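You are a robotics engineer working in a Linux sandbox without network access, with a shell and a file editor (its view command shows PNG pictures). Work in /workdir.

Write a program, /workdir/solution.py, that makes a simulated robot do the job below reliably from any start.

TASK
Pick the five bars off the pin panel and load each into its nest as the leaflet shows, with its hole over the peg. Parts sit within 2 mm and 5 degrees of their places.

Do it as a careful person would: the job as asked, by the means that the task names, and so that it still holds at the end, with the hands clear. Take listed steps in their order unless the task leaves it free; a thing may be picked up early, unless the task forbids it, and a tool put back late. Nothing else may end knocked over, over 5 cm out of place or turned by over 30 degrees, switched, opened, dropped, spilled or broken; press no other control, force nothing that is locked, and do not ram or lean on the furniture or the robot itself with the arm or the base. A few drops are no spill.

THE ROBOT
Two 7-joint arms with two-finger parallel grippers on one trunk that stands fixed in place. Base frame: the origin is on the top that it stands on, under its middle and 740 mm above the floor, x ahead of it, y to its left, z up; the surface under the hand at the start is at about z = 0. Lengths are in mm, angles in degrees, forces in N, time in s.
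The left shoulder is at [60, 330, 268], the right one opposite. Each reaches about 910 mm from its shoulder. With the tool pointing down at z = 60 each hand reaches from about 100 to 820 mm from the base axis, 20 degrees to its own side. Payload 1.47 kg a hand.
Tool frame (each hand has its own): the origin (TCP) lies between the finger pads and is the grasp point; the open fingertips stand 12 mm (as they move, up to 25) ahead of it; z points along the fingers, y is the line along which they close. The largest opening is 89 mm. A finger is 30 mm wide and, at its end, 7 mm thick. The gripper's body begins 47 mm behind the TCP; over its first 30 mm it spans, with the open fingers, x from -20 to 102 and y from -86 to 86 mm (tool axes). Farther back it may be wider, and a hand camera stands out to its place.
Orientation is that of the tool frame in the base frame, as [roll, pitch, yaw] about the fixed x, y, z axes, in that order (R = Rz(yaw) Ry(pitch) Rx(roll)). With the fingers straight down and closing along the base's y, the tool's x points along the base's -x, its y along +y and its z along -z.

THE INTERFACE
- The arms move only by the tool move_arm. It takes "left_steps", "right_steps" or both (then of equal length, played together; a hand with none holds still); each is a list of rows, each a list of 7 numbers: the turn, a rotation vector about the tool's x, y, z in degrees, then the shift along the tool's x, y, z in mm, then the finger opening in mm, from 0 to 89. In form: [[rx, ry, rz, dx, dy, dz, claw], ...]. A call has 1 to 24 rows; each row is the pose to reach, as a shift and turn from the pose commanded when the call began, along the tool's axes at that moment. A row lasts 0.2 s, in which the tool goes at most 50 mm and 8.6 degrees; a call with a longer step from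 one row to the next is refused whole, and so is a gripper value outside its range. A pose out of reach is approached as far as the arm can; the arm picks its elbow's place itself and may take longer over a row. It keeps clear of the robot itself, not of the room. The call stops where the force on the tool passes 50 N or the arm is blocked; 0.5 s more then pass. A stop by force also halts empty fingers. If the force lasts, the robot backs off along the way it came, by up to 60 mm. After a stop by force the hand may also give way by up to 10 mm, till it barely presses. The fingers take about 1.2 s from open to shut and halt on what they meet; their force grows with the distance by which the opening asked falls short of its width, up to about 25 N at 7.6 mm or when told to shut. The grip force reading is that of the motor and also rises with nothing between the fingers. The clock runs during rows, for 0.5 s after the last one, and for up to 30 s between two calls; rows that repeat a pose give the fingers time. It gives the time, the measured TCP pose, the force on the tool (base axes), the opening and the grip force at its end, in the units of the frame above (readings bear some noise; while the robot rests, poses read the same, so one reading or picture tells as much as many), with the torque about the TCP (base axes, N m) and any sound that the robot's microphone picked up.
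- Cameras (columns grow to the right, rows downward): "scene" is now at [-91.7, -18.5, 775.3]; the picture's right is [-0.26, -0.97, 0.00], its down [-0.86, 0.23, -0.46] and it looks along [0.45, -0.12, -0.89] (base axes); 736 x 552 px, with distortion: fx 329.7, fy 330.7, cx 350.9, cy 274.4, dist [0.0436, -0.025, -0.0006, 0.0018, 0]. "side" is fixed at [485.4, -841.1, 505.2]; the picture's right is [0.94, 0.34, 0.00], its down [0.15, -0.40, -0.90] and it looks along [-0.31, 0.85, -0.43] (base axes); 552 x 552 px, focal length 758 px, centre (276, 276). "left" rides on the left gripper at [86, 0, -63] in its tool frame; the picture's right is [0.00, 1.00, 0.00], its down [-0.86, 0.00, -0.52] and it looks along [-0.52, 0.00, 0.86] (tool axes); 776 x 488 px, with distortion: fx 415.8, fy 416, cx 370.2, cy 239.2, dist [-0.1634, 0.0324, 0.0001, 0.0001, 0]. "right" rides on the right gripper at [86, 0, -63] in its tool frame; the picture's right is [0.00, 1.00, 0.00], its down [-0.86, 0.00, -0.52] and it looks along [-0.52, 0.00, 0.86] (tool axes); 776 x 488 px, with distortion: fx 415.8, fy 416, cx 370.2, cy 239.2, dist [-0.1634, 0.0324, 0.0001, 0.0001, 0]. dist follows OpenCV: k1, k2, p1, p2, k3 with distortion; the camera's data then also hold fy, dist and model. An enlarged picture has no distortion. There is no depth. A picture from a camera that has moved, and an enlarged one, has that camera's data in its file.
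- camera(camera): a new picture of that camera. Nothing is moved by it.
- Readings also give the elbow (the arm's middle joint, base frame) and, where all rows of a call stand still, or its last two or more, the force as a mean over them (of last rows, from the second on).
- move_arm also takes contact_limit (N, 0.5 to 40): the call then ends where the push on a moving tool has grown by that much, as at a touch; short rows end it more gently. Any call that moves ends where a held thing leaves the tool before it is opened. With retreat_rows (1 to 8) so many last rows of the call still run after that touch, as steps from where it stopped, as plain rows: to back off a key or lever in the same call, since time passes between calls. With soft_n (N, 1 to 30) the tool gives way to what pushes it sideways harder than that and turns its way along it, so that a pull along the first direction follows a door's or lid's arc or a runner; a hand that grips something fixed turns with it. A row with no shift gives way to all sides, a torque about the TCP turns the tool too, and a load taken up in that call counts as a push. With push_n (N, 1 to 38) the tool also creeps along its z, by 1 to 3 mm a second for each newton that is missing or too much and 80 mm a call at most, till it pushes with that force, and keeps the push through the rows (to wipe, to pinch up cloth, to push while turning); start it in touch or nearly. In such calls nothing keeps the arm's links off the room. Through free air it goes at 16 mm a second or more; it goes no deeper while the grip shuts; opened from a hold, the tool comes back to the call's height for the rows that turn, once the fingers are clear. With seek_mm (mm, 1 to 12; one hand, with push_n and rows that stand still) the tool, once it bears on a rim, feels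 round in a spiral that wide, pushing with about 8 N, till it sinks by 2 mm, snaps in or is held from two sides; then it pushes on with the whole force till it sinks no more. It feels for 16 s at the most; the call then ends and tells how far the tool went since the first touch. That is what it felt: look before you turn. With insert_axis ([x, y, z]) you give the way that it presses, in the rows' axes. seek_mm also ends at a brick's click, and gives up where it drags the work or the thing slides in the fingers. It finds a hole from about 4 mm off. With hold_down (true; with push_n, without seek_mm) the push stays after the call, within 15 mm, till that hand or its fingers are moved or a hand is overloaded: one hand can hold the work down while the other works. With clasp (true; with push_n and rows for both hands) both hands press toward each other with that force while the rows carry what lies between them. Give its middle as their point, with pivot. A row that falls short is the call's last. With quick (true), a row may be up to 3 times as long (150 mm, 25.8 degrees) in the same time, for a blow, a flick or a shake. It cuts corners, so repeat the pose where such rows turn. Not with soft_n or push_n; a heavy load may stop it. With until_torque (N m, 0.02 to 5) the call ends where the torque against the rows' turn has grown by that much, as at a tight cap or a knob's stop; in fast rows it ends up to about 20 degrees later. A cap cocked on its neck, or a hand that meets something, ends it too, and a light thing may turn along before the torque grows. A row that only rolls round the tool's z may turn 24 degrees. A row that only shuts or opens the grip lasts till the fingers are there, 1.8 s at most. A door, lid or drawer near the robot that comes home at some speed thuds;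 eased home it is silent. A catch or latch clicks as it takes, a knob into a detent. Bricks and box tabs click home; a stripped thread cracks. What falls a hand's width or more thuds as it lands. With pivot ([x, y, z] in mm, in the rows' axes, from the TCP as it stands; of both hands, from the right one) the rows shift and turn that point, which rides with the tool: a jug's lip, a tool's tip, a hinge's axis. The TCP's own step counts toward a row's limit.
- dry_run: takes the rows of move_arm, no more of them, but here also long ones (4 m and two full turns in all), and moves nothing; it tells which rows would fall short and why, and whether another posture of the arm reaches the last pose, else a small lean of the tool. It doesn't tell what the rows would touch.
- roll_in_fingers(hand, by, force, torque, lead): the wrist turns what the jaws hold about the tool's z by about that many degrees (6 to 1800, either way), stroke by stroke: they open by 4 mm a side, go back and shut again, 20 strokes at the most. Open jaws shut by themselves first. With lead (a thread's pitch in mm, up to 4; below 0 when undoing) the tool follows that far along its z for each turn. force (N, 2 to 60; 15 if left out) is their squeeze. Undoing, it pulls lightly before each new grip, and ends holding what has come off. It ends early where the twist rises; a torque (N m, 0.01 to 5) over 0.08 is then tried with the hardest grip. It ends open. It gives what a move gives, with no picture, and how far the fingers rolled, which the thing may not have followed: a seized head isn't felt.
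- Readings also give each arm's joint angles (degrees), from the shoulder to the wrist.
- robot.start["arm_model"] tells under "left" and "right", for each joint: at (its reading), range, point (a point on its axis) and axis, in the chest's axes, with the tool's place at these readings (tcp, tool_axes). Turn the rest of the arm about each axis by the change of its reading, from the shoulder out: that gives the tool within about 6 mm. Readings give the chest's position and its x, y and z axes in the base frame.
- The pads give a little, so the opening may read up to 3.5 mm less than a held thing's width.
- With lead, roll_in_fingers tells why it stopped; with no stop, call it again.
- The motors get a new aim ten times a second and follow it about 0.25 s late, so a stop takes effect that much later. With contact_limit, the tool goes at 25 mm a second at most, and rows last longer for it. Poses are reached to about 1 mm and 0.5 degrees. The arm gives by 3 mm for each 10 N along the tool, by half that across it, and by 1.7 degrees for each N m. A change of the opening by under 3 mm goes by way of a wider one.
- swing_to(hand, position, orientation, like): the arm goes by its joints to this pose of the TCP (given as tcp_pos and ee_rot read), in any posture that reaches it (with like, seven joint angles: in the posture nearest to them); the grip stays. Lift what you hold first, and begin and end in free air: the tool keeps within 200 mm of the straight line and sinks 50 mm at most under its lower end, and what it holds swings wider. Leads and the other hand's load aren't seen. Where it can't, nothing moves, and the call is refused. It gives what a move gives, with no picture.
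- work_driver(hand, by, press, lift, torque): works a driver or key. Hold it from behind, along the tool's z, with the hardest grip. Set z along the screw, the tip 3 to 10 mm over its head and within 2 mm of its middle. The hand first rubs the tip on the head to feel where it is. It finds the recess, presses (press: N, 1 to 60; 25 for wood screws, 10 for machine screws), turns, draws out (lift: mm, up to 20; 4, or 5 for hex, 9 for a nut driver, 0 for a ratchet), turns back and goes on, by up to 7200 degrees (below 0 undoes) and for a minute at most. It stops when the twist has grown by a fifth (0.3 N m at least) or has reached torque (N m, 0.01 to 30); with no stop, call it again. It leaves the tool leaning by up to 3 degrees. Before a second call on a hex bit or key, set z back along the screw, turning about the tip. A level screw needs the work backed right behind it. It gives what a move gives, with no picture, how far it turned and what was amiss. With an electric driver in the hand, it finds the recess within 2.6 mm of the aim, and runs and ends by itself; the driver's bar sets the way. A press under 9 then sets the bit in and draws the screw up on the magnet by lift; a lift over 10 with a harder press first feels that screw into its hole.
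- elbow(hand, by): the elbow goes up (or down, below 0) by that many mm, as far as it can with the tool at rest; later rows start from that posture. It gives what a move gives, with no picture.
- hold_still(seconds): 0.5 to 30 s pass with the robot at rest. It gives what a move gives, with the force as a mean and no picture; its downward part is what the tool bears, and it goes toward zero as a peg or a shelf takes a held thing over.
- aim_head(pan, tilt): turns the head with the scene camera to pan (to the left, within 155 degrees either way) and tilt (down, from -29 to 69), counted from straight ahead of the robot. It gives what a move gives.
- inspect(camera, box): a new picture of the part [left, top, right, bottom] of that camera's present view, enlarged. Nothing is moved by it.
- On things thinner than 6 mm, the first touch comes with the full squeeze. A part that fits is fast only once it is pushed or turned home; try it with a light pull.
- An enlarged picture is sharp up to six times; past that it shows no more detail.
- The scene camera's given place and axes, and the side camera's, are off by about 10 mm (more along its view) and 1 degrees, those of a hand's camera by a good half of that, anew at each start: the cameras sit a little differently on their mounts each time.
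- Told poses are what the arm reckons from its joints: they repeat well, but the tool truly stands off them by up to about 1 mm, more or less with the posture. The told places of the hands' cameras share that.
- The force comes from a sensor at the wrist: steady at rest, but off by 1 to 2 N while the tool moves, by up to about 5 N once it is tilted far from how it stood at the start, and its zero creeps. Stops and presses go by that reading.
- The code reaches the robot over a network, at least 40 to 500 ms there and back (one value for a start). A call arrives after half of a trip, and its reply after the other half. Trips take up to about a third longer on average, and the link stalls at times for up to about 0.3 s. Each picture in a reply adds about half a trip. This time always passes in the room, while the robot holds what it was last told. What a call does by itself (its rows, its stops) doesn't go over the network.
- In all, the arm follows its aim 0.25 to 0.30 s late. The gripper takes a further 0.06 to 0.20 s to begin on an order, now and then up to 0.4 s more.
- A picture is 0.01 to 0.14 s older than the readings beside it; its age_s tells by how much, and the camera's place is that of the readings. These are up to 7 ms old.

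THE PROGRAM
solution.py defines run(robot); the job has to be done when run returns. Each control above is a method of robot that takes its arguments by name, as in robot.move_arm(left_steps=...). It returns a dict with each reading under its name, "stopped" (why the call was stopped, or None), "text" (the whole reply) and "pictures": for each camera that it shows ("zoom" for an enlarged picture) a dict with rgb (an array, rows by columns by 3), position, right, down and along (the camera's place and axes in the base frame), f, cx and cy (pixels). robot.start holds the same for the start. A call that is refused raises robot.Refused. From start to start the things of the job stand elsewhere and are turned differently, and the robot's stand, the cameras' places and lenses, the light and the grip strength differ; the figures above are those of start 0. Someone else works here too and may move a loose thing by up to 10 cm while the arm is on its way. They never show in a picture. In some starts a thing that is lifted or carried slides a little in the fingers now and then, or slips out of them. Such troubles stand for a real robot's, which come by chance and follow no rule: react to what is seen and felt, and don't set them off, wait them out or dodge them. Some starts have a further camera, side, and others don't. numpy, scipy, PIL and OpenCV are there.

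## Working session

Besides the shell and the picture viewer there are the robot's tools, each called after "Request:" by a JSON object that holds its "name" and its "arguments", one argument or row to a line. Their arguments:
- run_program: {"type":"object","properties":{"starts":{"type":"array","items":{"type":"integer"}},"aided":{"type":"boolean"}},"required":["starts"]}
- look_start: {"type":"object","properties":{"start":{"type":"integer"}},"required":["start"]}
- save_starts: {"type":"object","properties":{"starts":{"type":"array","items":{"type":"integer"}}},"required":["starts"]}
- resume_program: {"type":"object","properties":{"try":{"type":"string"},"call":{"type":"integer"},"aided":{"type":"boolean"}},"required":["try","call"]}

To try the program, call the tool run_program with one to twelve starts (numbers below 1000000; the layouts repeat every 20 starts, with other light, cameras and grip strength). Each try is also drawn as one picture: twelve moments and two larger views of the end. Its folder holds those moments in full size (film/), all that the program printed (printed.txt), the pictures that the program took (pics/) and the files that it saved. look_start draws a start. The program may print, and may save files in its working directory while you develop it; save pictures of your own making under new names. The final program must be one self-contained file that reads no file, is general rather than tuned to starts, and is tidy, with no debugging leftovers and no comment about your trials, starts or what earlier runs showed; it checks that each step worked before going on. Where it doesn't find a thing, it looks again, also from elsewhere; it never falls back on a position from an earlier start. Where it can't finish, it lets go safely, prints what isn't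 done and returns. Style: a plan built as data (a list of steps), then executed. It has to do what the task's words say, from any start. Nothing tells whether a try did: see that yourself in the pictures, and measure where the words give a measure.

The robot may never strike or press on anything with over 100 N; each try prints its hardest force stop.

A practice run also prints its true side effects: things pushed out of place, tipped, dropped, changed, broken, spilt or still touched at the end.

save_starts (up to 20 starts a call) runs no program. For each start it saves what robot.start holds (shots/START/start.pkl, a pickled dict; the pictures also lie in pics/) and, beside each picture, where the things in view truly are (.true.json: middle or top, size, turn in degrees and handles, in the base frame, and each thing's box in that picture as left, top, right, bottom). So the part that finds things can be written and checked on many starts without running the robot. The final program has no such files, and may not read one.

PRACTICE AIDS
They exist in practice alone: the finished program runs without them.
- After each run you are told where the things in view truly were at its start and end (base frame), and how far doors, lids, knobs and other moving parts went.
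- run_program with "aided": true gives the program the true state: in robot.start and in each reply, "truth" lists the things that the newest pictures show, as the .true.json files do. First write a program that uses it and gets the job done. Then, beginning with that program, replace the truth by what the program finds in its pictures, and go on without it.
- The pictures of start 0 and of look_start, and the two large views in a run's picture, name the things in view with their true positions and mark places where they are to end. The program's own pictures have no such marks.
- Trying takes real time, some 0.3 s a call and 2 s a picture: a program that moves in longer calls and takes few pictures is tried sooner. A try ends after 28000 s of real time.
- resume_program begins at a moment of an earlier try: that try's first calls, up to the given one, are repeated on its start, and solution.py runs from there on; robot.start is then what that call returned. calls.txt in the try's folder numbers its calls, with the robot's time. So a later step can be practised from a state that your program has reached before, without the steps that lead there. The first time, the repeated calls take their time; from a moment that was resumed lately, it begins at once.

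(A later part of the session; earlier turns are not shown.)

```bash
cd /workdir; cat src/10_head.py src/20_parts.py src/30_view.py
```

```text
"""Load the five drilled bars from the pin panel into their nests, as the leaflet shows.

The right hand does the work. Its camera is calibrated on the number discs and screws of the panel
and the fixture, and every later picture is tied to the same marks, so that a bar and its place are
always measured against each other. Lengths are in mm, angles in degrees, poses are 4 x 4 matrices.
"""
from collections import namedtuple
from contextlib import suppress
from copy import copy
from itertools import islice, product

import cv2
import numpy as np
from scipy.optimize import least_squares, linear_sum_assignment
from scipy.spatial.transform import Rotation


class Setback(Exception):
    """A step did not work out; it may be tried again."""


class OutOfReach(Setback):
    """The arm cannot follow a way."""


class Blocked(Setback):
    """A bar cannot be taken as things lie now."""


# ---------------------------------------------------------------- geometry

def frame(xyz=(0, 0, 0), yaw=0.0, pitch=0.0, roll=0.0):
    pose = np.eye(4)
    pose[:3, :3] = Rotation.from_euler("xyz", [roll, pitch, yaw], degrees=True).as_matrix()
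    pose[:3, 3] = xyz
    return pose


def small(change):
    """The pose made of a shift and a rotation vector."""
    pose = np.eye(4)
    pose[:3, :3] = Rotation.from_rotvec(change[3:], degrees=True).as_matrix()
    pose[:3, 3] = change[:3]
    return pose


def between(start, end):
    """Shift and rotation vector that lead from one pose to another, in the axes of the first."""
    step = np.linalg.inv(start) @ end
    return np.r_[step[:3, 3], Rotation.from_matrix(step[:3, :3]).as_rotvec(degrees=True)]


def put(pose, points):
    return np.asarray(points, float) @ pose[:3, :3].T + pose[:3, 3]


def local(pose, points):
    return (np.asarray(points, float) - pose[:3, 3]) @ pose[:3, :3]


def raised(pose, by):
    return frame((0, 0, by)) @ pose


def backed_off(tool, by):
    """A tool pose, moved up as steeply as the plane of its pads allows."""
    return frame(by * unit(np.array([0, 0, 1]) - tool[2, 1] * tool[:3, 1])) @ tool


def heading(pose):
    return np.degrees(np.arctan2(pose[1, 0], pose[0, 0]))


def wrap(angle):
    return (angle + 180) % 360 - 180


def unit(vectors):
    return vectors / (np.linalg.norm(vectors, axis=-1, keepdims=True) + 1e-9)


def lattice(xs, ys, zs):
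    return np.stack(np.meshgrid(xs, ys, zs, indexing="ij"), -1).reshape(-1, 3).astype(float)


def pointing_down(xyz, yaw, lean=0.0):
    """Tool pose whose camera faces along yaw; a positive lean makes it look more steeply down."""
    return frame(xyz, yaw) @ np.diag([-1.0, 1, -1, 1]) @ frame(pitch=lean)


# ---------------------------------------------------------------- the parts' shapes
# A part's frame stands on the bench: x away from the reader of its numbers, y to the reader's left.
# A bar's frame is at its middle, with x toward the hole.

BAR_HALF = np.array([35.0, 6.5, 3.0])
HOLE_X, HOLE_RADIUS, EDGE_RADIUS = 27.0, 2.65, 0.6
STATIONS = np.array([120.0, 60.0, 0.0, -60.0, -120.0])
BAR_HULL = lattice(np.linspace(-35, 35, 15), [-6.5, 0, 6.5], [-3, 3])
PANEL_TOP, REST_TOP, PIN_TOP, NEST_FLOOR, NEST_WALL = 24.0, 31.0, 37.0, 46.0, 54.0
SHEET_LEAN, SHEET_HALF_WIDTH, SHEET_HEIGHT = 30.0, 210.0, 266.0
SHEET = frame(pitch=SHEET_LEAN - 90)
PLAN_Y, PLAN_DISC_X, PLAN_BAR_X = -31.5 - 34.8 * np.arange(5), 35.0, 72.0

# A part is known by its marks, by points where it is light, and by areas that have at most a given
# share of that light. Its blocks are (x, y, half length, half width, top).
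Mark = namedtuple("Mark", "pose radius kind")
Part = namedtuple("Part", "marks light dark blocks")
ROW = np.arange(-150, 151, 30)

PANEL = Part(
    marks=[Mark(frame((-55, y, PANEL_TOP)), 9.45, "disc") for y in STATIONS]
    + [Mark(frame((x, y, 24.6)), 1.6, "screw") for x in (-52, 32) for y in (-146, 146)],
    light=np.r_[lattice([-12, 12, 42], np.add.outer(STATIONS, [-15, 15, 30]).ravel(), [PANEL_TOP]),
                lattice([-55], ROW[::2], [PANEL_TOP])],
    dark=[(lattice([-95, 65], ROW, [10]), 0.7)]
    + [(lattice([-50, -25, 0, 20, 40], [170 * end, 180 * end], [15]), 0.7) for end in (-1, 1)],
    blocks=[(-10, 0, 58, 158, PANEL_TOP)]
    + [block for x, y in product((-26, 26), STATIONS)
       for block in ((x, y, 3, 13.8, REST_TOP), (x, y - 10.8, 3, 3, PIN_TOP), (x, y + 10.8, 3, 3, PIN_TOP))])

FIXTURE = Part(
    marks=[Mark(frame((-61.2, y, 20.1), pitch=-36), 10.4, "disc") for y in STATIONS]
    + [Mark(frame((9 * s, y + 14 * s, 32.6)), 1.6, "screw") for y in STATIONS for s in (-1, 1)]
    + [Mark(frame((x, y, 28.6)), 1.6, "screw") for x in (-36, 38) for y in (-150, 150)],
    light=lattice([-60, -50, -20, -10, 0, 10, 20, 30], ROW[::2], [27]),
    dark=[(lattice([-6, 0, 6], np.r_[STATIONS - 14, STATIONS + 14], [32]), 0.5), (lattice([-95, 72], ROW, [10]), 0.7)]
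    + [(lattice([-62, -52, 0, 50], [170 * end, 180 * end], [20]), 0.7) for end in (-1, 1)],
    blocks=[(1 - 2.75 * k, 0, 51 + 2.75 * k, 158, min(28, 32 - 4 * k)) for k in range(1, 5)]
    + [(0, y, 45, 21, 32) for y in STATIONS]
    + [block for end, y in product((-1, 1), STATIONS)
       for block in ((31.5 * end, y, 10.8, 12.5, NEST_FLOOR), (39.8 * end, y, 2.5, 12.5, NEST_WALL),
                     (31.5 * end, y - 10, 10.8, 2.5, NEST_WALL), (31.5 * end, y + 10, 10.8, 2.5, NEST_WALL))])

LEAFLET = Part(
    marks=[Mark(SHEET @ frame((x + dx * k, y + dy * k, 0)), 5.8, "disc") for k in range(5)
           for x, y, dx, dy in ((64, 171, -5.4, -32), (PLAN_DISC_X, PLAN_Y[0], 0, -34.8), (200, 171, -5.4, -32))],
    light=put(SHEET, lattice([14, 145], np.arange(-180, 181, 30), [0])),
    dark=[(put(SHEET, lattice([66, 78], np.r_[PLAN_Y - 8, PLAN_Y + 8], [0])), 0.7), (lattice([-14], ROW, [0]), 0.8)],
    blocks=[])

PARTS = {"panel": PANEL, "fixture": FIXTURE, "leaflet": LEAFLET}
MAST_BLOCKS = [(0, 0, 50, 50, 62), (0, 0, 32, 32, 100), (-15, 0, 88, 27, 118), (-25, 0, 40, 22, 450)]

# The gripper, in the tool frame.
CAMERA = frame((86.15, 0, -63.2), yaw=90, roll=-31.12)
FINGER_HALF_WIDTH, FINGER_THIN, FINGER_THICK, FINGER_STEP = 15.5, 7.2, 14.0, 7.0
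WRIST_BEHIND, WRIST_OFFSET, TIGHTEST_FOLD, EASY_TWIST = 247.0, 76.0, 144.0, 148.0
WRIST_ROOM, WRIST_ROOM_ON_THE_WAY = 195.0, 225.0
WIDE_OPEN = 89.0


def fingertip(opening):
    """How far the fingertips stand ahead of the TCP."""
    return np.interp(opening, [0, 13, 22, 35, 50, 70, 89], [24.7, 24.7, 24.4, 23.4, 21.6, 17.6, 12.0])


def finger_boxes(opening):
    """Corners of the thin and thick part of each finger, and of its knuckle."""
    inner, tip = opening / 2, fingertip(opening)
    shapes = ((FINGER_HALF_WIDTH, 0, FINGER_THIN, tip - 45, tip),
              (10, FINGER_THIN, FINGER_THICK, tip - 45, tip - FINGER_STEP),
              (15, 2, 32, -47, tip - 32))
    return [lattice([-x, x], [side * (inner + y0), side * (inner + y1)], [z0, z1])
            for side in (-1, 1) for x, y0, y1, z0, z1 in shapes]


def finger_ends(opening):
    """Points on the faces of the fingers that lead when the hand goes down."""
    xs, tip = np.linspace(-FINGER_HALF_WIDTH, FINGER_HALF_WIDTH, 6), fingertip(opening)
    one = np.r_[lattice(xs, opening / 2 + np.array([0, FINGER_THIN]), [tip]),
                lattice(xs[[0, -1]], opening / 2 + np.array([0, FINGER_THIN]), tip - np.array([5, 10, 16])),
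                lattice(np.linspace(-11, 11, 4), [opening / 2 + FINGER_THICK], [tip - FINGER_STEP])]
    return np.r_[one, one * [1, -1, 1]]


def hand_hull(opening):
    """Points on the gripper's body, knuckles, camera and wrist."""
    return np.r_[lattice([-24, 0, 24], np.linspace(-62, 62, 7), [-47, -100]),
                 lattice([-15, 15], [-opening / 2 - 48, opening / 2 + 48], [-35]),
                 lattice([68, 86, 105], [-17, 0, 17], [-50, -95]),
                 lattice([-62], [-18, 18], [-70, -125]),
                 lattice([-50, 0, 50], [-50, 0, 50], [-150, -220, -290])]


# ---------------------------------------------------------------- pictures

class View:
    """A picture with its camera: told is the pose that the robot gives, pose the best estimate."""

    def __init__(self, picture, opening=None):
        self.rgb = picture["rgb"].astype(np.float32)
        self.focal = np.array([picture["f"], picture.get("fy", picture["f"])], float)
        self.centre = np.array([picture["cx"], picture["cy"]], float) - 0.5
        self.dist = np.array(picture.get("dist", np.zeros(5)), float)
        self.size = np.array(self.rgb.shape[1::-1])
        self.told = frame(picture["position"])
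        axes = np.array([picture["right"], picture["down"], picture["along"]], float).T
        self.told[:3, :3] = Rotation.from_matrix(axes).as_matrix()
        self.pose = self.told
        self.fingers = np.zeros(self.rgb.shape[:2], np.uint8)
        self.tool, self.slack, self.sightings, self.blurred = None, np.zeros(6), [], {}
        self.heights, self.opening = None, opening

    def mask_fingers(self, mount):
        self.fingers[:] = 0
        for corners in finger_boxes(self.opening - 2):
            cv2.fillConvexPoly(self.fingers, cv2.convexHull(np.rint(self.pixels(corners, mount)).astype(np.int32)), 1)

    def pixels(self, points, pose=None):
        p = local(self.pose if pose is None else pose, points)
        depth = np.maximum(p[..., 2], 1.0)
        x, y = np.clip(p[..., 0] / depth, -1.3, 1.3), np.clip(p[..., 1] / depth, -1.1, 1.1)
        k1, k2, p1, p2, k3 = self.dist
        r2 = x * x + y * y
        gain = 1 + r2 * (k1 + r2 * (k2 + r2 * k3))
        bent = np.stack([x * gain + 2 * p1 * x * y + p2 * (r2 + 2 * x * x),
                         y * gain + 2 * p2 * x * y + p1 * (r2 + 2 * y * y)], -1)
        return bent * self.focal + self.centre

    def at_height(self, pixels, z):
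        """The points at height z that these pixels show."""
        flat = (np.asarray(pixels, float) - self.centre) / self.focal
        flat = cv2.undistortPoints(flat.reshape(-1, 1, 2), np.eye(3), self.dist).reshape(-1, 2)
        rays = np.c_[flat, np.ones(len(flat))] @ self.pose[:3, :3].T
        return self.pose[:3, 3] + rays * ((z - self.pose[2, 3]) / np.minimum(rays[:, 2:], -1e-3))

    def shows(self, points):
        """Which points lie in the picture and are not behind a finger."""
        pixels = self.pixels(points)
        inside = np.all((pixels > 2) & (pixels < self.size - 3), axis=-1)
        column, row = np.moveaxis(np.clip(np.rint(pixels), 0, self.size - 1).astype(int), -1, 0)
        return inside & (self.fingers[row, column] == 0)

    def sees(self, points):
        """Which points show and are not behind a part either, as far as the parts' heights are known."""
        seen = self.shows(points)
        if self.heights:
            ray = self.pose[:3, 3] - points
            way = points + np.multiply.outer([2, 4, 7, 10, 14, 19, 25, 33], ray / np.maximum(ray[..., 2:], 1))
            seen &= np.all(way[..., 2] > self.heights(way, -0.7), axis=0)
        return seen

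    def colours(self, points):
        """The colours at a list or a grid of points."""
        pixels = self.pixels(points).astype(np.float32)
        grid = pixels if pixels.ndim == 3 else pixels[None]
        found = cv2.remap(self.rgb, grid, None, cv2.INTER_LINEAR, borderMode=cv2.BORDER_REPLICATE)
        return found if pixels.ndim == 3 else found[0]

    def gradients(self, blur):
        """How the colours change to the right and downward, across a blur of about so many pixels."""
        blur = max(0.8, round(blur * 2.5) / 2.5)
        if blur not in self.blurred:
            image = cv2.GaussianBlur(self.rgb, (0, 0), blur) * float(np.hypot(blur, 0.7) / 1.2)
            self.blurred[blur] = [cv2.Sobel(image, -1, *order, scale=0.125) for order in ((1, 0), (0, 1))]
        return self.blurred[blur]

    def from_tool(self, mount):
        """The same picture with the tool's frame as its world."""
        view = copy(self)
        view.pose, view.heights = mount, None
        return view

    def scale(self, point):
        """Pixels for each mm at a point."""
        return self.focal[0] / max(np.linalg.norm(point - self.pose[:3, 3]), 1.0)


def plane(pose, half_x, half_y, step):
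    """A grid of points in a pose's xy plane: rows along y, columns along x."""
    xs, ys = (np.arange(-round(h / step), round(h / step) + 1) * step for h in (half_x, half_y))
    return put(pose, np.stack(np.broadcast_arrays(xs[None], ys[:, None], 0.0), -1))


def redness(rgb):
    return (rgb[..., 0] - (rgb[..., 1] + rgb[..., 2]) / 2) / (rgb[..., 0] + 20)


def red_spots(view):
    """Pixels of the roundish red spots in a picture."""
    red = redness(cv2.GaussianBlur(view.rgb, (0, 0), 1.0))
    mask = cv2.morphologyEx((red > np.median(red) + 0.19).astype(np.uint8), cv2.MORPH_CLOSE, np.ones((3, 3)))
    spots = []
    for outline in cv2.findContours(mask, cv2.RETR_EXTERNAL, cv2.CHAIN_APPROX_NONE)[0]:
        middle, sides, _ = cv2.minAreaRect(outline)
        if 2 <= min(sides) and max(sides) < min(3 * min(sides), 110):
            spots.append(middle)
    return np.array(spots).reshape(-1, 2)


def guess_part(view, spots, part):
    """Scored rough poses of a part: its red discs vote, and its light and dark areas judge."""
    discs = np.array([mark.pose[:3, 3] for mark in part.marks if mark.kind == "disc"])
    seen = np.array([view.at_height(spots, z) for z in discs[:, 2]])[..., :2] @ [1, 1j]
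    model = discs[:, :2] @ [1, 1j]
    pairings = {}
    for yaw in np.arange(-180, 180, 2.5):
        origins = seen - model[:, None] * np.exp(1j * np.radians(yaw))
        misses = np.abs(origins.reshape(-1, 1, 1) - origins)
        hits = misses.min(2) < 8
        for k in np.flatnonzero(hits.sum(1) >= max(3, 0.45 * len(discs))):
            rows = np.flatnonzero(hits[k])
            pairings[tuple(rows), tuple(misses[k].argmin(1)[rows])] = None
    for rows, columns in pairings:
        a, b = model[list(rows)], seen[rows, columns]
        turn = np.angle(np.sum((b - b.mean()) * np.conj(a - a.mean())))
        origin = b.mean() - a.mean() * np.exp(1j * turn)
        pose = frame((origin.real, origin.imag, 0), np.degrees(turn))
        areas = [(put(pose, points), level) for points, level in [(part.light, 0.7)] + part.dark]
        blues = [(view.colours(points)[view.shows(points), 2], level) for points, level in areas]
        if len(blues[0][0]) < 12 or sum(len(blue) > 3 for blue, _ in blues) < 3:
            continue
        white = np.percentile(blues[0][0], 70)
        light, *dark = [np.clip((blue / white - level) / 0.25 + 0.5, 0, 1).mean() for blue, level in blues if len(blue) > 3]
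        likeness = light - (np.mean(dark) + max(dark)) / 2
        miss = np.abs(a * np.exp(1j * turn) + origin - b).mean()
        if likeness > 0.35:
            yield likeness + 0.5 * len(rows) / len(discs) - 0.03 * miss, pose


def find_parts(view):
    """Rough poses of the parts in a picture. Where two claim one place, the better likeness has it."""
    spots = red_spots(view)
    if len(spots) < 3:
        return {}
    guesses = [(score, name, pose) for name, part in PARTS.items() for score, pose in guess_part(view, spots, part)]
    found = {}
    for _, name, pose in sorted(guesses, key=lambda guess: -guess[0]):
        if is_new(name, pose, found):
            found[name] = pose
    return found


def is_new(name, pose, found):
    """Whether a part is not among those found, and claims none of their discs."""
    def discs(name, pose):
        return np.array([(pose @ mark.pose)[:2, 3] for mark in PARTS[name].marks if mark.kind == "disc"])

    return name not in found and all(np.linalg.norm(discs(name, pose)[:, None] - discs(*other), axis=2).min() > 35
                                     for other in found.items())


def sight_mark(view, pose, mark, reach):
    """The pixel of a disc's or screw's middle, looked for within reach of its expected pose, or None."""
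    if not view.shows(put(pose, lattice([-1, 1], [-1, 1], [0]) * mark.radius)).all():
        return None
    facing = pose[:3, 2] @ unit(view.pose[:3, 3] - pose[:3, 3])
    if facing < 0.35 or view.scale(pose[:3, 3]) * mark.radius < 1.7:
        return None
    step = mark.radius / 10
    outer = mark.radius * (1.25 if mark.kind == "disc" else 1.8)
    rgb = view.colours(plane(pose, outer + reach, outer + reach, step))
    image = redness(rgb) if mark.kind == "disc" else -rgb.mean(2)
    r = np.linalg.norm(plane(np.eye(4), outer, outer, step), axis=2)
    template = np.clip((mark.radius - r) / (2 * step), -1, 1).astype(np.float32)
    used = ((r < outer) & ((r > 0.78 * mark.radius) | (mark.kind == "screw"))).astype(np.float32)
    match = np.nan_to_num(cv2.matchTemplate(image, template, cv2.TM_CCOEFF_NORMED, mask=used), posinf=0, neginf=0)
    row, column = np.unravel_index(match.argmax(), match.shape)
    if match[row, column] < 0.8 or not (0 < row < len(match) - 1 and 0 < column < len(match) - 1):
        return None
    offset = np.array([column + summit(*match[row, column - 1:column + 2]),
                       row + summit(*match[row - 1:row + 2, column])]) - (len(match) - 1) / 2
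    return view.pixels(put(pose, np.r_[offset * step, 0]))


def sight_marks(view, parts, **reaches):
    """(part, point on it, pixel) of every mark that is found within the reach given for its kind."""
    sightings = [(name, mark.pose[:3, 3], sight_mark(view, pose @ mark.pose, mark, reaches[mark.kind]))
                 for name, pose in parts.items() for mark in PARTS[name].marks if mark.kind in reaches]
    return [sighting for sighting in sightings if sighting[2] is not None]


def summit(before, top, after):
    """Where the parabola through three neighbouring values peaks."""
    return np.clip(0.5 * (before - after) / np.minimum(before - 2 * top + after, -1e-9), -0.5, 0.5)
```

```bash
cd /workdir; cat src/40_bars.py
```

```text
# ---------------------------------------------------------------- bars in pictures

HALF_TURN = frame(yaw=180)
# How far off the guess of a bar's pose may be: along and about its x, y and z.
ROUGH, CLOSE = (3, 1.5, 2, 12, 5, 2), (1.2, 0.8, 1, 4, 2, 1)
SLID, HELD = (1.5, 1.2, 0.05, 0.1, 0.1, 1.2), (0.06, 0.3, 0.4, 0.5, 0.6, 0.4)
SLIDES = np.array([(0, 0, -sunk, 0, pitch, 0) for sunk, pitch in product(np.arange(-2, 10, 0.5), range(-20, 21))])
AROUND = np.pad(lattice(np.arange(-5, 5.1, 0.25), np.arange(-3, 3.1, 0.25), [0]), ((0, 0), (0, 3)))
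PLAIN_TOP = lattice(np.arange(-32.5, 21, 1.5), np.linspace(-3.6, 3.6, 4), [BAR_HALF[2]]).reshape(-1, 4, 3)
# Against the panel's grey: the logarithms of red and of blue over green, and the share of its brightness.
LOOKS = {"red": (1.05, -0.08, 0.45), "brass": (0.15, -0.65, 0.8), "blue": (-0.58, 0.65, 0.45),
         "black": (-0.03, 0.03, 0.33), "steel": (-0.04, 0.0, 1.0)}


def bar_edges():
    """Short pieces of a bar's edges and of its hole's rims: points, directions, and the faces they part."""
    (half_x, half_y, half_z), (ex, ey, ez) = BAR_HALF, np.eye(3)
    steps, pieces = np.linspace(-1, 1, 4)[:, None], []
    for up in (-1, 1):
        for side in (-1, 1):
            pieces += [((x, side * half_y, up * half_z) + 4.2 * steps * ex, ex, up * ez * 13, side * ey * 6, 1.0)
                       for x in np.linspace(-28.5, 28.5, 6)]
            pieces += [((side * half_x, y, up * half_z) + 2 * steps * ey, ey, up * ez * 13, side * ex * 6, 1.0)
                       for y in (-2.8, 2.8)]
        for angles in np.radians(np.arange(0, 360, 22.5)).reshape(4, 4, 1):
            out, round_ = np.cos(angles) * ex + np.sin(angles) * ey, np.cos(angles) * ey - np.sin(angles) * ex
            pieces.append(((HOLE_X, 0, up * half_z) + HOLE_RADIUS * out, round_, up * ez * 13, 0 * ez, 0.7))
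    return (np.array([p[0] for p in pieces]), np.array([np.broadcast_to(p[1], (4, 3)) for p in pieces]),
            np.array([p[2:4] for p in pieces]), np.array([p[4] for p in pieces]))


EDGE_POINTS, EDGE_WAYS, EDGE_FACES, EDGE_WEIGHTS = bar_edges()
IS_RIM = ~EDGE_FACES[:, 1].any(1)
IS_END, IS_SIDE = EDGE_FACES[:, 1, 0] != 0, EDGE_FACES[:, 1, 1] != 0


def strength(gradient):
    return np.log1p(np.sqrt(np.sum(gradient * gradient, axis=-1)) / 1.5)


def bar_guesses(view, middle, radius):
    """(score, pose) of the bar-like outlines whose top lies at the middle's height, within radius of it."""
    step, size = 1.3, 2 * round((radius + 45) / 1.3) + 1
    grid = plane(frame(middle), radius + 45, radius + 45, step)
    photo = cv2.GaussianBlur(view.colours(grid), (0, 0), 0.6)
    usable = view.shows(grid) & (np.linalg.norm(grid - middle, axis=2) < radius)
    best, best_yaw = np.zeros((2, size, size), np.float32)

    def at(image, *places):
        return [np.roll(image, (-y, -x), (0, 1)) for x, y in places]

    for yaw in np.arange(0, 180, 4):
        turn = cv2.getRotationMatrix2D((size // 2, size // 2), float(yaw), 1)
        turned = cv2.warpAffine(photo, turn, (size, size))
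        along, across = (cv2.Sobel(turned, -1, *order, scale=0.125) for order in ((1, 0), (0, 1)))
        lines = cv2.blur(cv2.dilate(strength(cv2.blur(across, (11, 1))), np.ones((3, 1))), (41, 1))
        spots = cv2.dilate(strength(cv2.blur(turned, (3, 3)) - cv2.blur(turned, (9, 7))), np.ones((3, 3)))
        hole, score = np.maximum(*at(spots, (-21, 0), (21, 0))), 0
        for half, grain in ((5, strength(np.abs(along) + np.abs(across))), (3, strength(1.5 * along))):
            sides = at(lines, (0, -half), (0, half))
            ends = at(cv2.dilate(strength(cv2.blur(along, (1, 2 * half - 3))), np.ones((1, 5))), (-27, 0), (27, 0))
            score = np.maximum(score, np.minimum(*sides) + 0.25 * sum(sides) + 0.3 * np.minimum(*ends) + 0.15 * sum(ends)
                               + 0.08 * half * hole - 2 * cv2.blur(grain, (35, 2 * half - 5)))
        score = cv2.warpAffine(score, turn, (size, size), flags=cv2.WARP_INVERSE_MAP | cv2.INTER_LINEAR) * usable
        best_yaw[score > best] = yaw
        best = np.maximum(best, score)
    peaks = np.argwhere((best == cv2.dilate(best, np.ones((9, 9)))) & (best > 1.5))
    return [(best[r, c], frame(grid[r, c] - (0, 0, BAR_HALF[2]), best_yaw[r, c])) for r, c in peaks]


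def edge_facing(view, bar):
    """From 0 to 1, how plainly each piece of edge is turned toward a view."""
    toward = unit(local(bar, view.pose[:3, 3]) - EDGE_POINTS.mean(1))
    widest = np.einsum("pfk,pk->pf", EDGE_FACES, toward).max(1) * view.scale(bar[:3, 3])
    return np.clip(widest / 2 - 0.5, 0, 1)


def edge_weights(view, bar):
    """How much each piece of edge counts in a view: nothing if it is turned away or hidden."""
    return EDGE_WEIGHTS * edge_facing(view, bar) * view.sees(put(bar, EDGE_POINTS)).all(1)


def seen_edges(view, bar):
    """Where the rounded edges appear to lie from a view's place, and which of them are the bar's outline."""
    toward = unit(local(bar, view.pose[:3, 3]) - EDGE_POINTS)
    faces = unit(EDGE_FACES)
    outward = faces.sum(1)[:, None]
    grazed = unit(np.cross(EDGE_WAYS, toward))
    grazed *= np.sign(np.sum(grazed * outward, axis=2, keepdims=True))
    outline = np.einsum("pfk,pk->pf", faces, toward[:, 1]).prod(1) < 0
    bulge = np.where(outline[:, None, None], grazed, unit(outward))
    return EDGE_POINTS + EDGE_RADIUS * (bulge - outward), outline


def changed(bar, changes, points):
    """Where points on a bar come to lie with each change of its pose."""
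    turns = Rotation.from_rotvec(changes[:, 3:], degrees=True).as_matrix()
    return put(bar, points.reshape(-1, 3) @ turns.transpose(0, 2, 1) + changes[:, None, :3])


def contrasts(view, bar, changes, points, ways, blur):
    """For each change of a bar's pose, the contrast across these short lines on it, blurred by so many mm."""
    ways = unit(view.pixels(put(bar, points + 0.1 * ways)) - view.pixels(put(bar, points)))
    pixels = view.pixels(changed(bar, changes, points)).astype(np.float32)
    right, down = (cv2.remap(image, pixels, None, cv2.INTER_CUBIC).reshape(len(changes), -1, 4, 3)
                   for image in view.gradients(blur * view.scale(bar[:3, 3])))
    return strength((down * ways[..., :1] - right * ways[..., 1:]).mean(2))


def edge_strengths(view, bar, changes, used, blur):
    return contrasts(view, bar, changes, seen_edges(view, bar)[0][used], EDGE_WAYS[used], blur)


def edge_scores(views, bar, changes, blur, rims=True):
    scores = np.zeros(len(changes))
    for view in views:
        weight = edge_weights(view, bar) * np.where(IS_RIM, rims, np.where(seen_edges(view, bar)[1], 1.2, 0.5))
        if weight.any():
            scores += edge_strengths(view, bar, changes, weight > 0, blur) @ weight[weight > 0]
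    return scores


def fit_bar(views, guess, spread, rims=True):
    """The pose that lays a bar's edges best on the pictures'. spread: how far off the guess may be."""
    random, spread = np.random.default_rng(0), np.asarray(spread, float)
    bar = guess
    scatter = np.diag(spread ** 2)
    for blur, rounds in ((1.2, 5), (0.7, 6), (0.35, 8)):
        so_far, mean = between(guess, bar), np.zeros(6)
        scatter += np.diag(np.minimum(spread, blur * np.array([0.4, 0.4, 0.6, 3, 1.3, 0.8])) ** 2)
        for _ in range(rounds):
            draws = mean + random.standard_normal((250, 6)) @ np.linalg.cholesky(scatter).T
            scores = edge_scores(views, bar, draws, blur, rims) - 0.2 * np.sum(((so_far + draws) / spread) ** 2, axis=1)
            best = draws[np.argsort(-scores)[:25]]
            scatter = 0.25 * scatter + 0.75 * (best - mean).T @ (best - mean) / len(best)
            mean = best.mean(0)
        bar = bar @ small(mean)
    return bar


def edge_sightings(view, bar, reach):
    """For points on a bar's edges: the pixel of the nearest sharp edge, the way across it, and how sure that is."""
    points, outline = seen_edges(view, bar)
    used = ((edge_facing(view, bar) > 0.5)[:, None] & view.sees(put(bar, points))).ravel()
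    points, ways, outline = points.reshape(-1, 3)[used], EDGE_WAYS.reshape(-1, 3)[used], np.repeat(outline, 4)[used]
    scale, pixels = view.scale(bar[:3, 3]), view.pixels(put(bar, points))
    along = view.pixels(put(bar, points + 0.25 * ways)) - pixels
    across = unit(along) @ [[0, 1], [-1, 0]]
    offsets = np.linspace(-1, 1, 31) * max(reach * scale, 2.5)
    grid = (pixels[:, None, None] + along[:, None, None] * np.arange(-2, 3)[:, None, None]
            + across[:, None, None] * offsets[:, None]).astype(np.float32)
    right, down = (cv2.remap(image, grid.reshape(-1, 31, 2), None, cv2.INTER_CUBIC).reshape(-1, 5, 31, 3).mean(1)
                   for image in view.gradients(0.8))
    contrast = np.linalg.norm(right * across[:, None, :1] + down * across[:, None, 1:], axis=2)
    rows, peak = np.arange(len(points)), (contrast * np.hanning(35)[2:-2])[:, 1:-1].argmax(1) + 1
    offset = offsets[peak] + (offsets[1] - offsets[0]) * summit(*(contrast[rows, peak + k] for k in (-1, 0, 1)))
    blur = np.hypot(0.3 + 1.5 / (contrast[rows, peak] + 0.1), np.where(outline, 0.01, 0.15) * scale)
    return points, pixels + across * offset[:, None], across / blur[:, None]


def polish_bar(views, guess, spread):
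    """Refine a bar's pose, from within half a mm, by measuring its edges to a fraction of a pixel."""
    views = [view for view in views if (edge_weights(view, guess) > 0.3).any()]
    change = np.zeros(6)

    def misfit(change):
        bar = guess @ small(change)
        off = np.concatenate([[]] + [np.sum((view.pixels(put(bar, points)) - pixels) * across, axis=1)
                                     for view, (points, pixels, across) in zip(views, sightings)])
        return np.r_[change / spread, np.sign(off) * np.sqrt(np.log1p(off * off))]

    for reach in (0.7, 0.45, 0.3):
        sightings = [edge_sightings(view, guess @ small(change), reach) for view in views]
        change = least_squares(misfit, change, x_scale=spread, max_nfev=20).x
    return guess @ small(change)


def best_of(views, bars, changes, blur):
    """Of all these changes to each of these poses, the outcome whose edges show best."""
    scores = np.array([edge_scores(views, bar, changes, blur) for bar in bars])
    which, change = np.unravel_index(scores.argmax(), scores.shape)
    return bars[which] @ small(changes[change])


def merit(views, bar, changes=np.zeros((1, 6)), blur=0.5):
    """For each change of a bar's pose, by how much its edges stand out; an outline without an edge counts against it."""
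    merits = np.zeros(len(changes))
    for view in views:
        outline = seen_edges(view, bar)[1]
        weight = edge_weights(view, bar) * np.where(IS_RIM, blur < 1, np.where(outline, 1.2, 0.5))
        if weight.any():
            used = weight > 0
            strengths = np.minimum(edge_strengths(view, bar, changes, used, blur), 2.4)
            merits += (strengths - np.where(outline, 1.0, 0.5)[used]) @ weight[used]
    return merits


def postures(eye, guess):
    """Poses, sloped and rolled in every way, that look like the guess from the eye; each with shifts that do so too."""
    ray = unit(guess[:3, 3] - eye)
    for slope, roll in product(np.tan(np.radians(np.arange(-40, 41, 10))), (0, 45, 90, 135)):
        x, y, z = axis = unit(guess[:3, 0] + slope * ray)
        bar = frame(guess[:3, 3], np.degrees(np.arctan2(y, x)), -np.degrees(np.arcsin(z)), roll)
        heights = np.arange(3, 29, 2.5) if guess[2, 3] < PANEL_TOP else np.arange(24, 60, 2.5)
        shifts = lattice((heights - guess[2, 3]) / ray[2], np.arange(-12, 13, 4), [-2, 0, 2])
        yield roll, bar, np.pad(shifts @ [ray, axis, unit(np.cross(ray, axis))] @ bar[:3, :3], ((0, 0), (0, 3)))


def steadiness(bar):
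    """A factor that favours the poses in which bars mostly come to rest: level, and on a face or a side."""
    return 1 - 0.12 * min(1, 3 * np.abs(bar[2, 1:3]).min()) - 0.06 * min(1, 8 * abs(bar[2, 0]))


def top_strip(bar):
    """Points along the middle of the face of a bar that is most nearly up."""
    return plane(raised(bar, np.abs(bar[2, 1:3]) @ [5.5, 3]), 20, 0, 1.0)


def settle_bar(views, guess):
    """Fit a guess that may be shifted along its length, and may have the hole at either end."""
    bar = fit_bar(views, guess, ROUGH, rims=False)
    slides = np.outer(np.arange(-20, 20.1, 0.5), np.eye(6)[0])
    return fit_bar(views, best_of(views, [bar, bar @ HALF_TURN], slides, 0.7), CLOSE)


def face_up(bar):
    """A bar is alike on both faces: of its two frames, the one whose z points up."""
    return bar if bar[2, 2] >= 0 else bar @ frame(roll=180)


def track_bar(views, bar):
    """Fit a bar that is about where it was. One that lay about level can only have slid."""
    spread = SLID if bar[2, 2] > 0.95 else CLOSE
    return polish_bar(views, fit_bar(views, bar, spread), spread)


def fit_held_bar(views, gripped, last):
    """Fit a bar between the fingers, where it can only have sunk and tipped since it was gripped.

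    Its ends and hole should lie on edges, no edge should cross its top, and it most likely sits as it last did.
    """
    moved = np.linalg.norm((SLIDES - between(gripped, last))[:, [2, 4]] / (1, 2), axis=1)
    scores = -1.5 * np.clip(moved - 0.5, 0, 1) - 0.3 * moved
    for view in views:
        weight = EDGE_WEIGHTS * edge_facing(view, gripped) * ~IS_SIDE
        scores += np.minimum(edge_strengths(view, gripped, SLIDES, weight > 0, 0.35), 2) @ weight[weight > 0]
        scores -= 2.6 * contrasts(view, gripped, SLIDES, PLAIN_TOP, np.array([0, 1, 0]), 0.4).max(1)
    return polish_bar(views, fit_bar(views, gripped @ small(SLIDES[scores.argmax()]), HELD), 1.5 * np.array(HELD))


def support(views, bar, pieces=~IS_RIM, fewest=8):
    """The share of these pieces of a bar's outline, as far as in view, at whose top or bottom a picture has an edge."""
    sharp, shown = 0.0, 0.0
    for view in views:
        used = (edge_weights(view, bar) > 0.5) & pieces
        if used.any():
            aside = unit(np.cross([1, 0, 0], local(bar, view.pose[:3, 3]))) + [1, 0, 0]
            on, *beside = edge_strengths(view, bar, np.outer([0, -1.5, 1.5], np.r_[aside, 0, 0, 0]), used, 0.5)
            found = np.zeros(len(used))
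            found[used] = np.clip((on - np.mean(beside, axis=0)) / 0.5, 0, 1)
            sharp += found.reshape(2, -1).max(0).sum()
            shown += used.reshape(2, -1).any(0).sum()
    return sharp / max(shown, fewest)


def hole_evidence(views, bar):
    """How much more the colours vary at the hole's place than at the same place at the other end."""
    ratios = []
    for view in views:
        up = np.sign(local(bar, view.pose[:3, 3])[2]) * BAR_HALF[2]
        grids = [plane(bar @ frame((x, 0, up)), 4, 4, 0.5) for x in (HOLE_X, -HOLE_X)]
        patches = [cv2.GaussianBlur(view.colours(grid), (0, 0), 1.2)[view.shows(grid)] for grid in grids]
        if min(map(len, patches)) > 150:
            hole, plain = (patch.var(0).sum() + 2 for patch in patches)
            ratios.append(0.5 * np.log(hole / plain))
    return np.mean(ratios) if ratios else 0.0


def hole_miss(views, bar):
    """How far from the hole's place the plainest ring lies, in the worst of the views that show the place."""
    misses = []
    for view in views:
        used = IS_RIM & (edge_weights(view, bar) > 0)
        if used.sum() == 4:
            quarters = edge_strengths(view, bar, AROUND, used, 0.35)
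            misses.append(np.linalg.norm(AROUND[(quarters.min(1) + quarters.mean(1)).argmax()]))
    return max(misses, default=np.inf)


def is_there(views, bar):
    """Whether the pictures show a bar's sides at this pose, and enough of its ends and hole."""
    return support(views, bar, IS_SIDE) > 0.58 and support(views, bar, ~IS_SIDE, 2) > 0.4


def shows_hole(views, bar):
    return hole_evidence(views, bar) > 0.6 and min(hole_miss([view], bar) for view in views) < 1


def quality(views, bar):
    """By this, the best of several fits to one thing is chosen."""
    return merit(views, bar)[0] * support(views, bar) * steadiness(bar) * (1.15 if shows_hole(views, bar) else 1)


def is_plain(views, bar):
    """Whether no edge crosses a bar's top between its hole and its far end."""
    strip = top_strip(bar)[0]
    shades = [np.log(view.colours(strip)[view.sees(strip)] + 8) for view in views]
    return max((np.abs(shade[3:] - shade[:-3]).max() for shade in shades if len(shade) > 12), default=1) < 0.27


def colour_misfits(views, strip, white):
    """How unlike each of the bars' colours a strip of points looks. Glare pales, so the fullest view counts."""
    seen = np.array([(np.median(view.colours(strip)[view.shows(strip)], axis=0) + 1) / white
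                     for view in views if view.shows(strip).mean() > 0.3])
    if not len(seen):
        return dict.fromkeys(LOOKS, 9.0)
    tints = np.log(seen[:, [0, 2]] / seen[:, [1]])
    looks = np.r_[tints[np.linalg.norm(tints, axis=1).argmax()], 0.5 * np.log(seen.mean(1).min())]
    return {colour: np.linalg.norm(looks - (*tint, 0.5 * np.log(shade))) for colour, (*tint, shade) in LOOKS.items()}


def match_colours(misfits, colours):
    """Which of the seen things each of these colours is, for those that fit any."""
    table = np.array([[misfit[colour] for misfit in misfits] for colour in colours]).reshape(len(colours), len(misfits))
    return {colours[i]: j for i, j in zip(*linear_sum_assignment(np.minimum(table, 0.6) ** 2)) if table[i, j] < 0.55}
```

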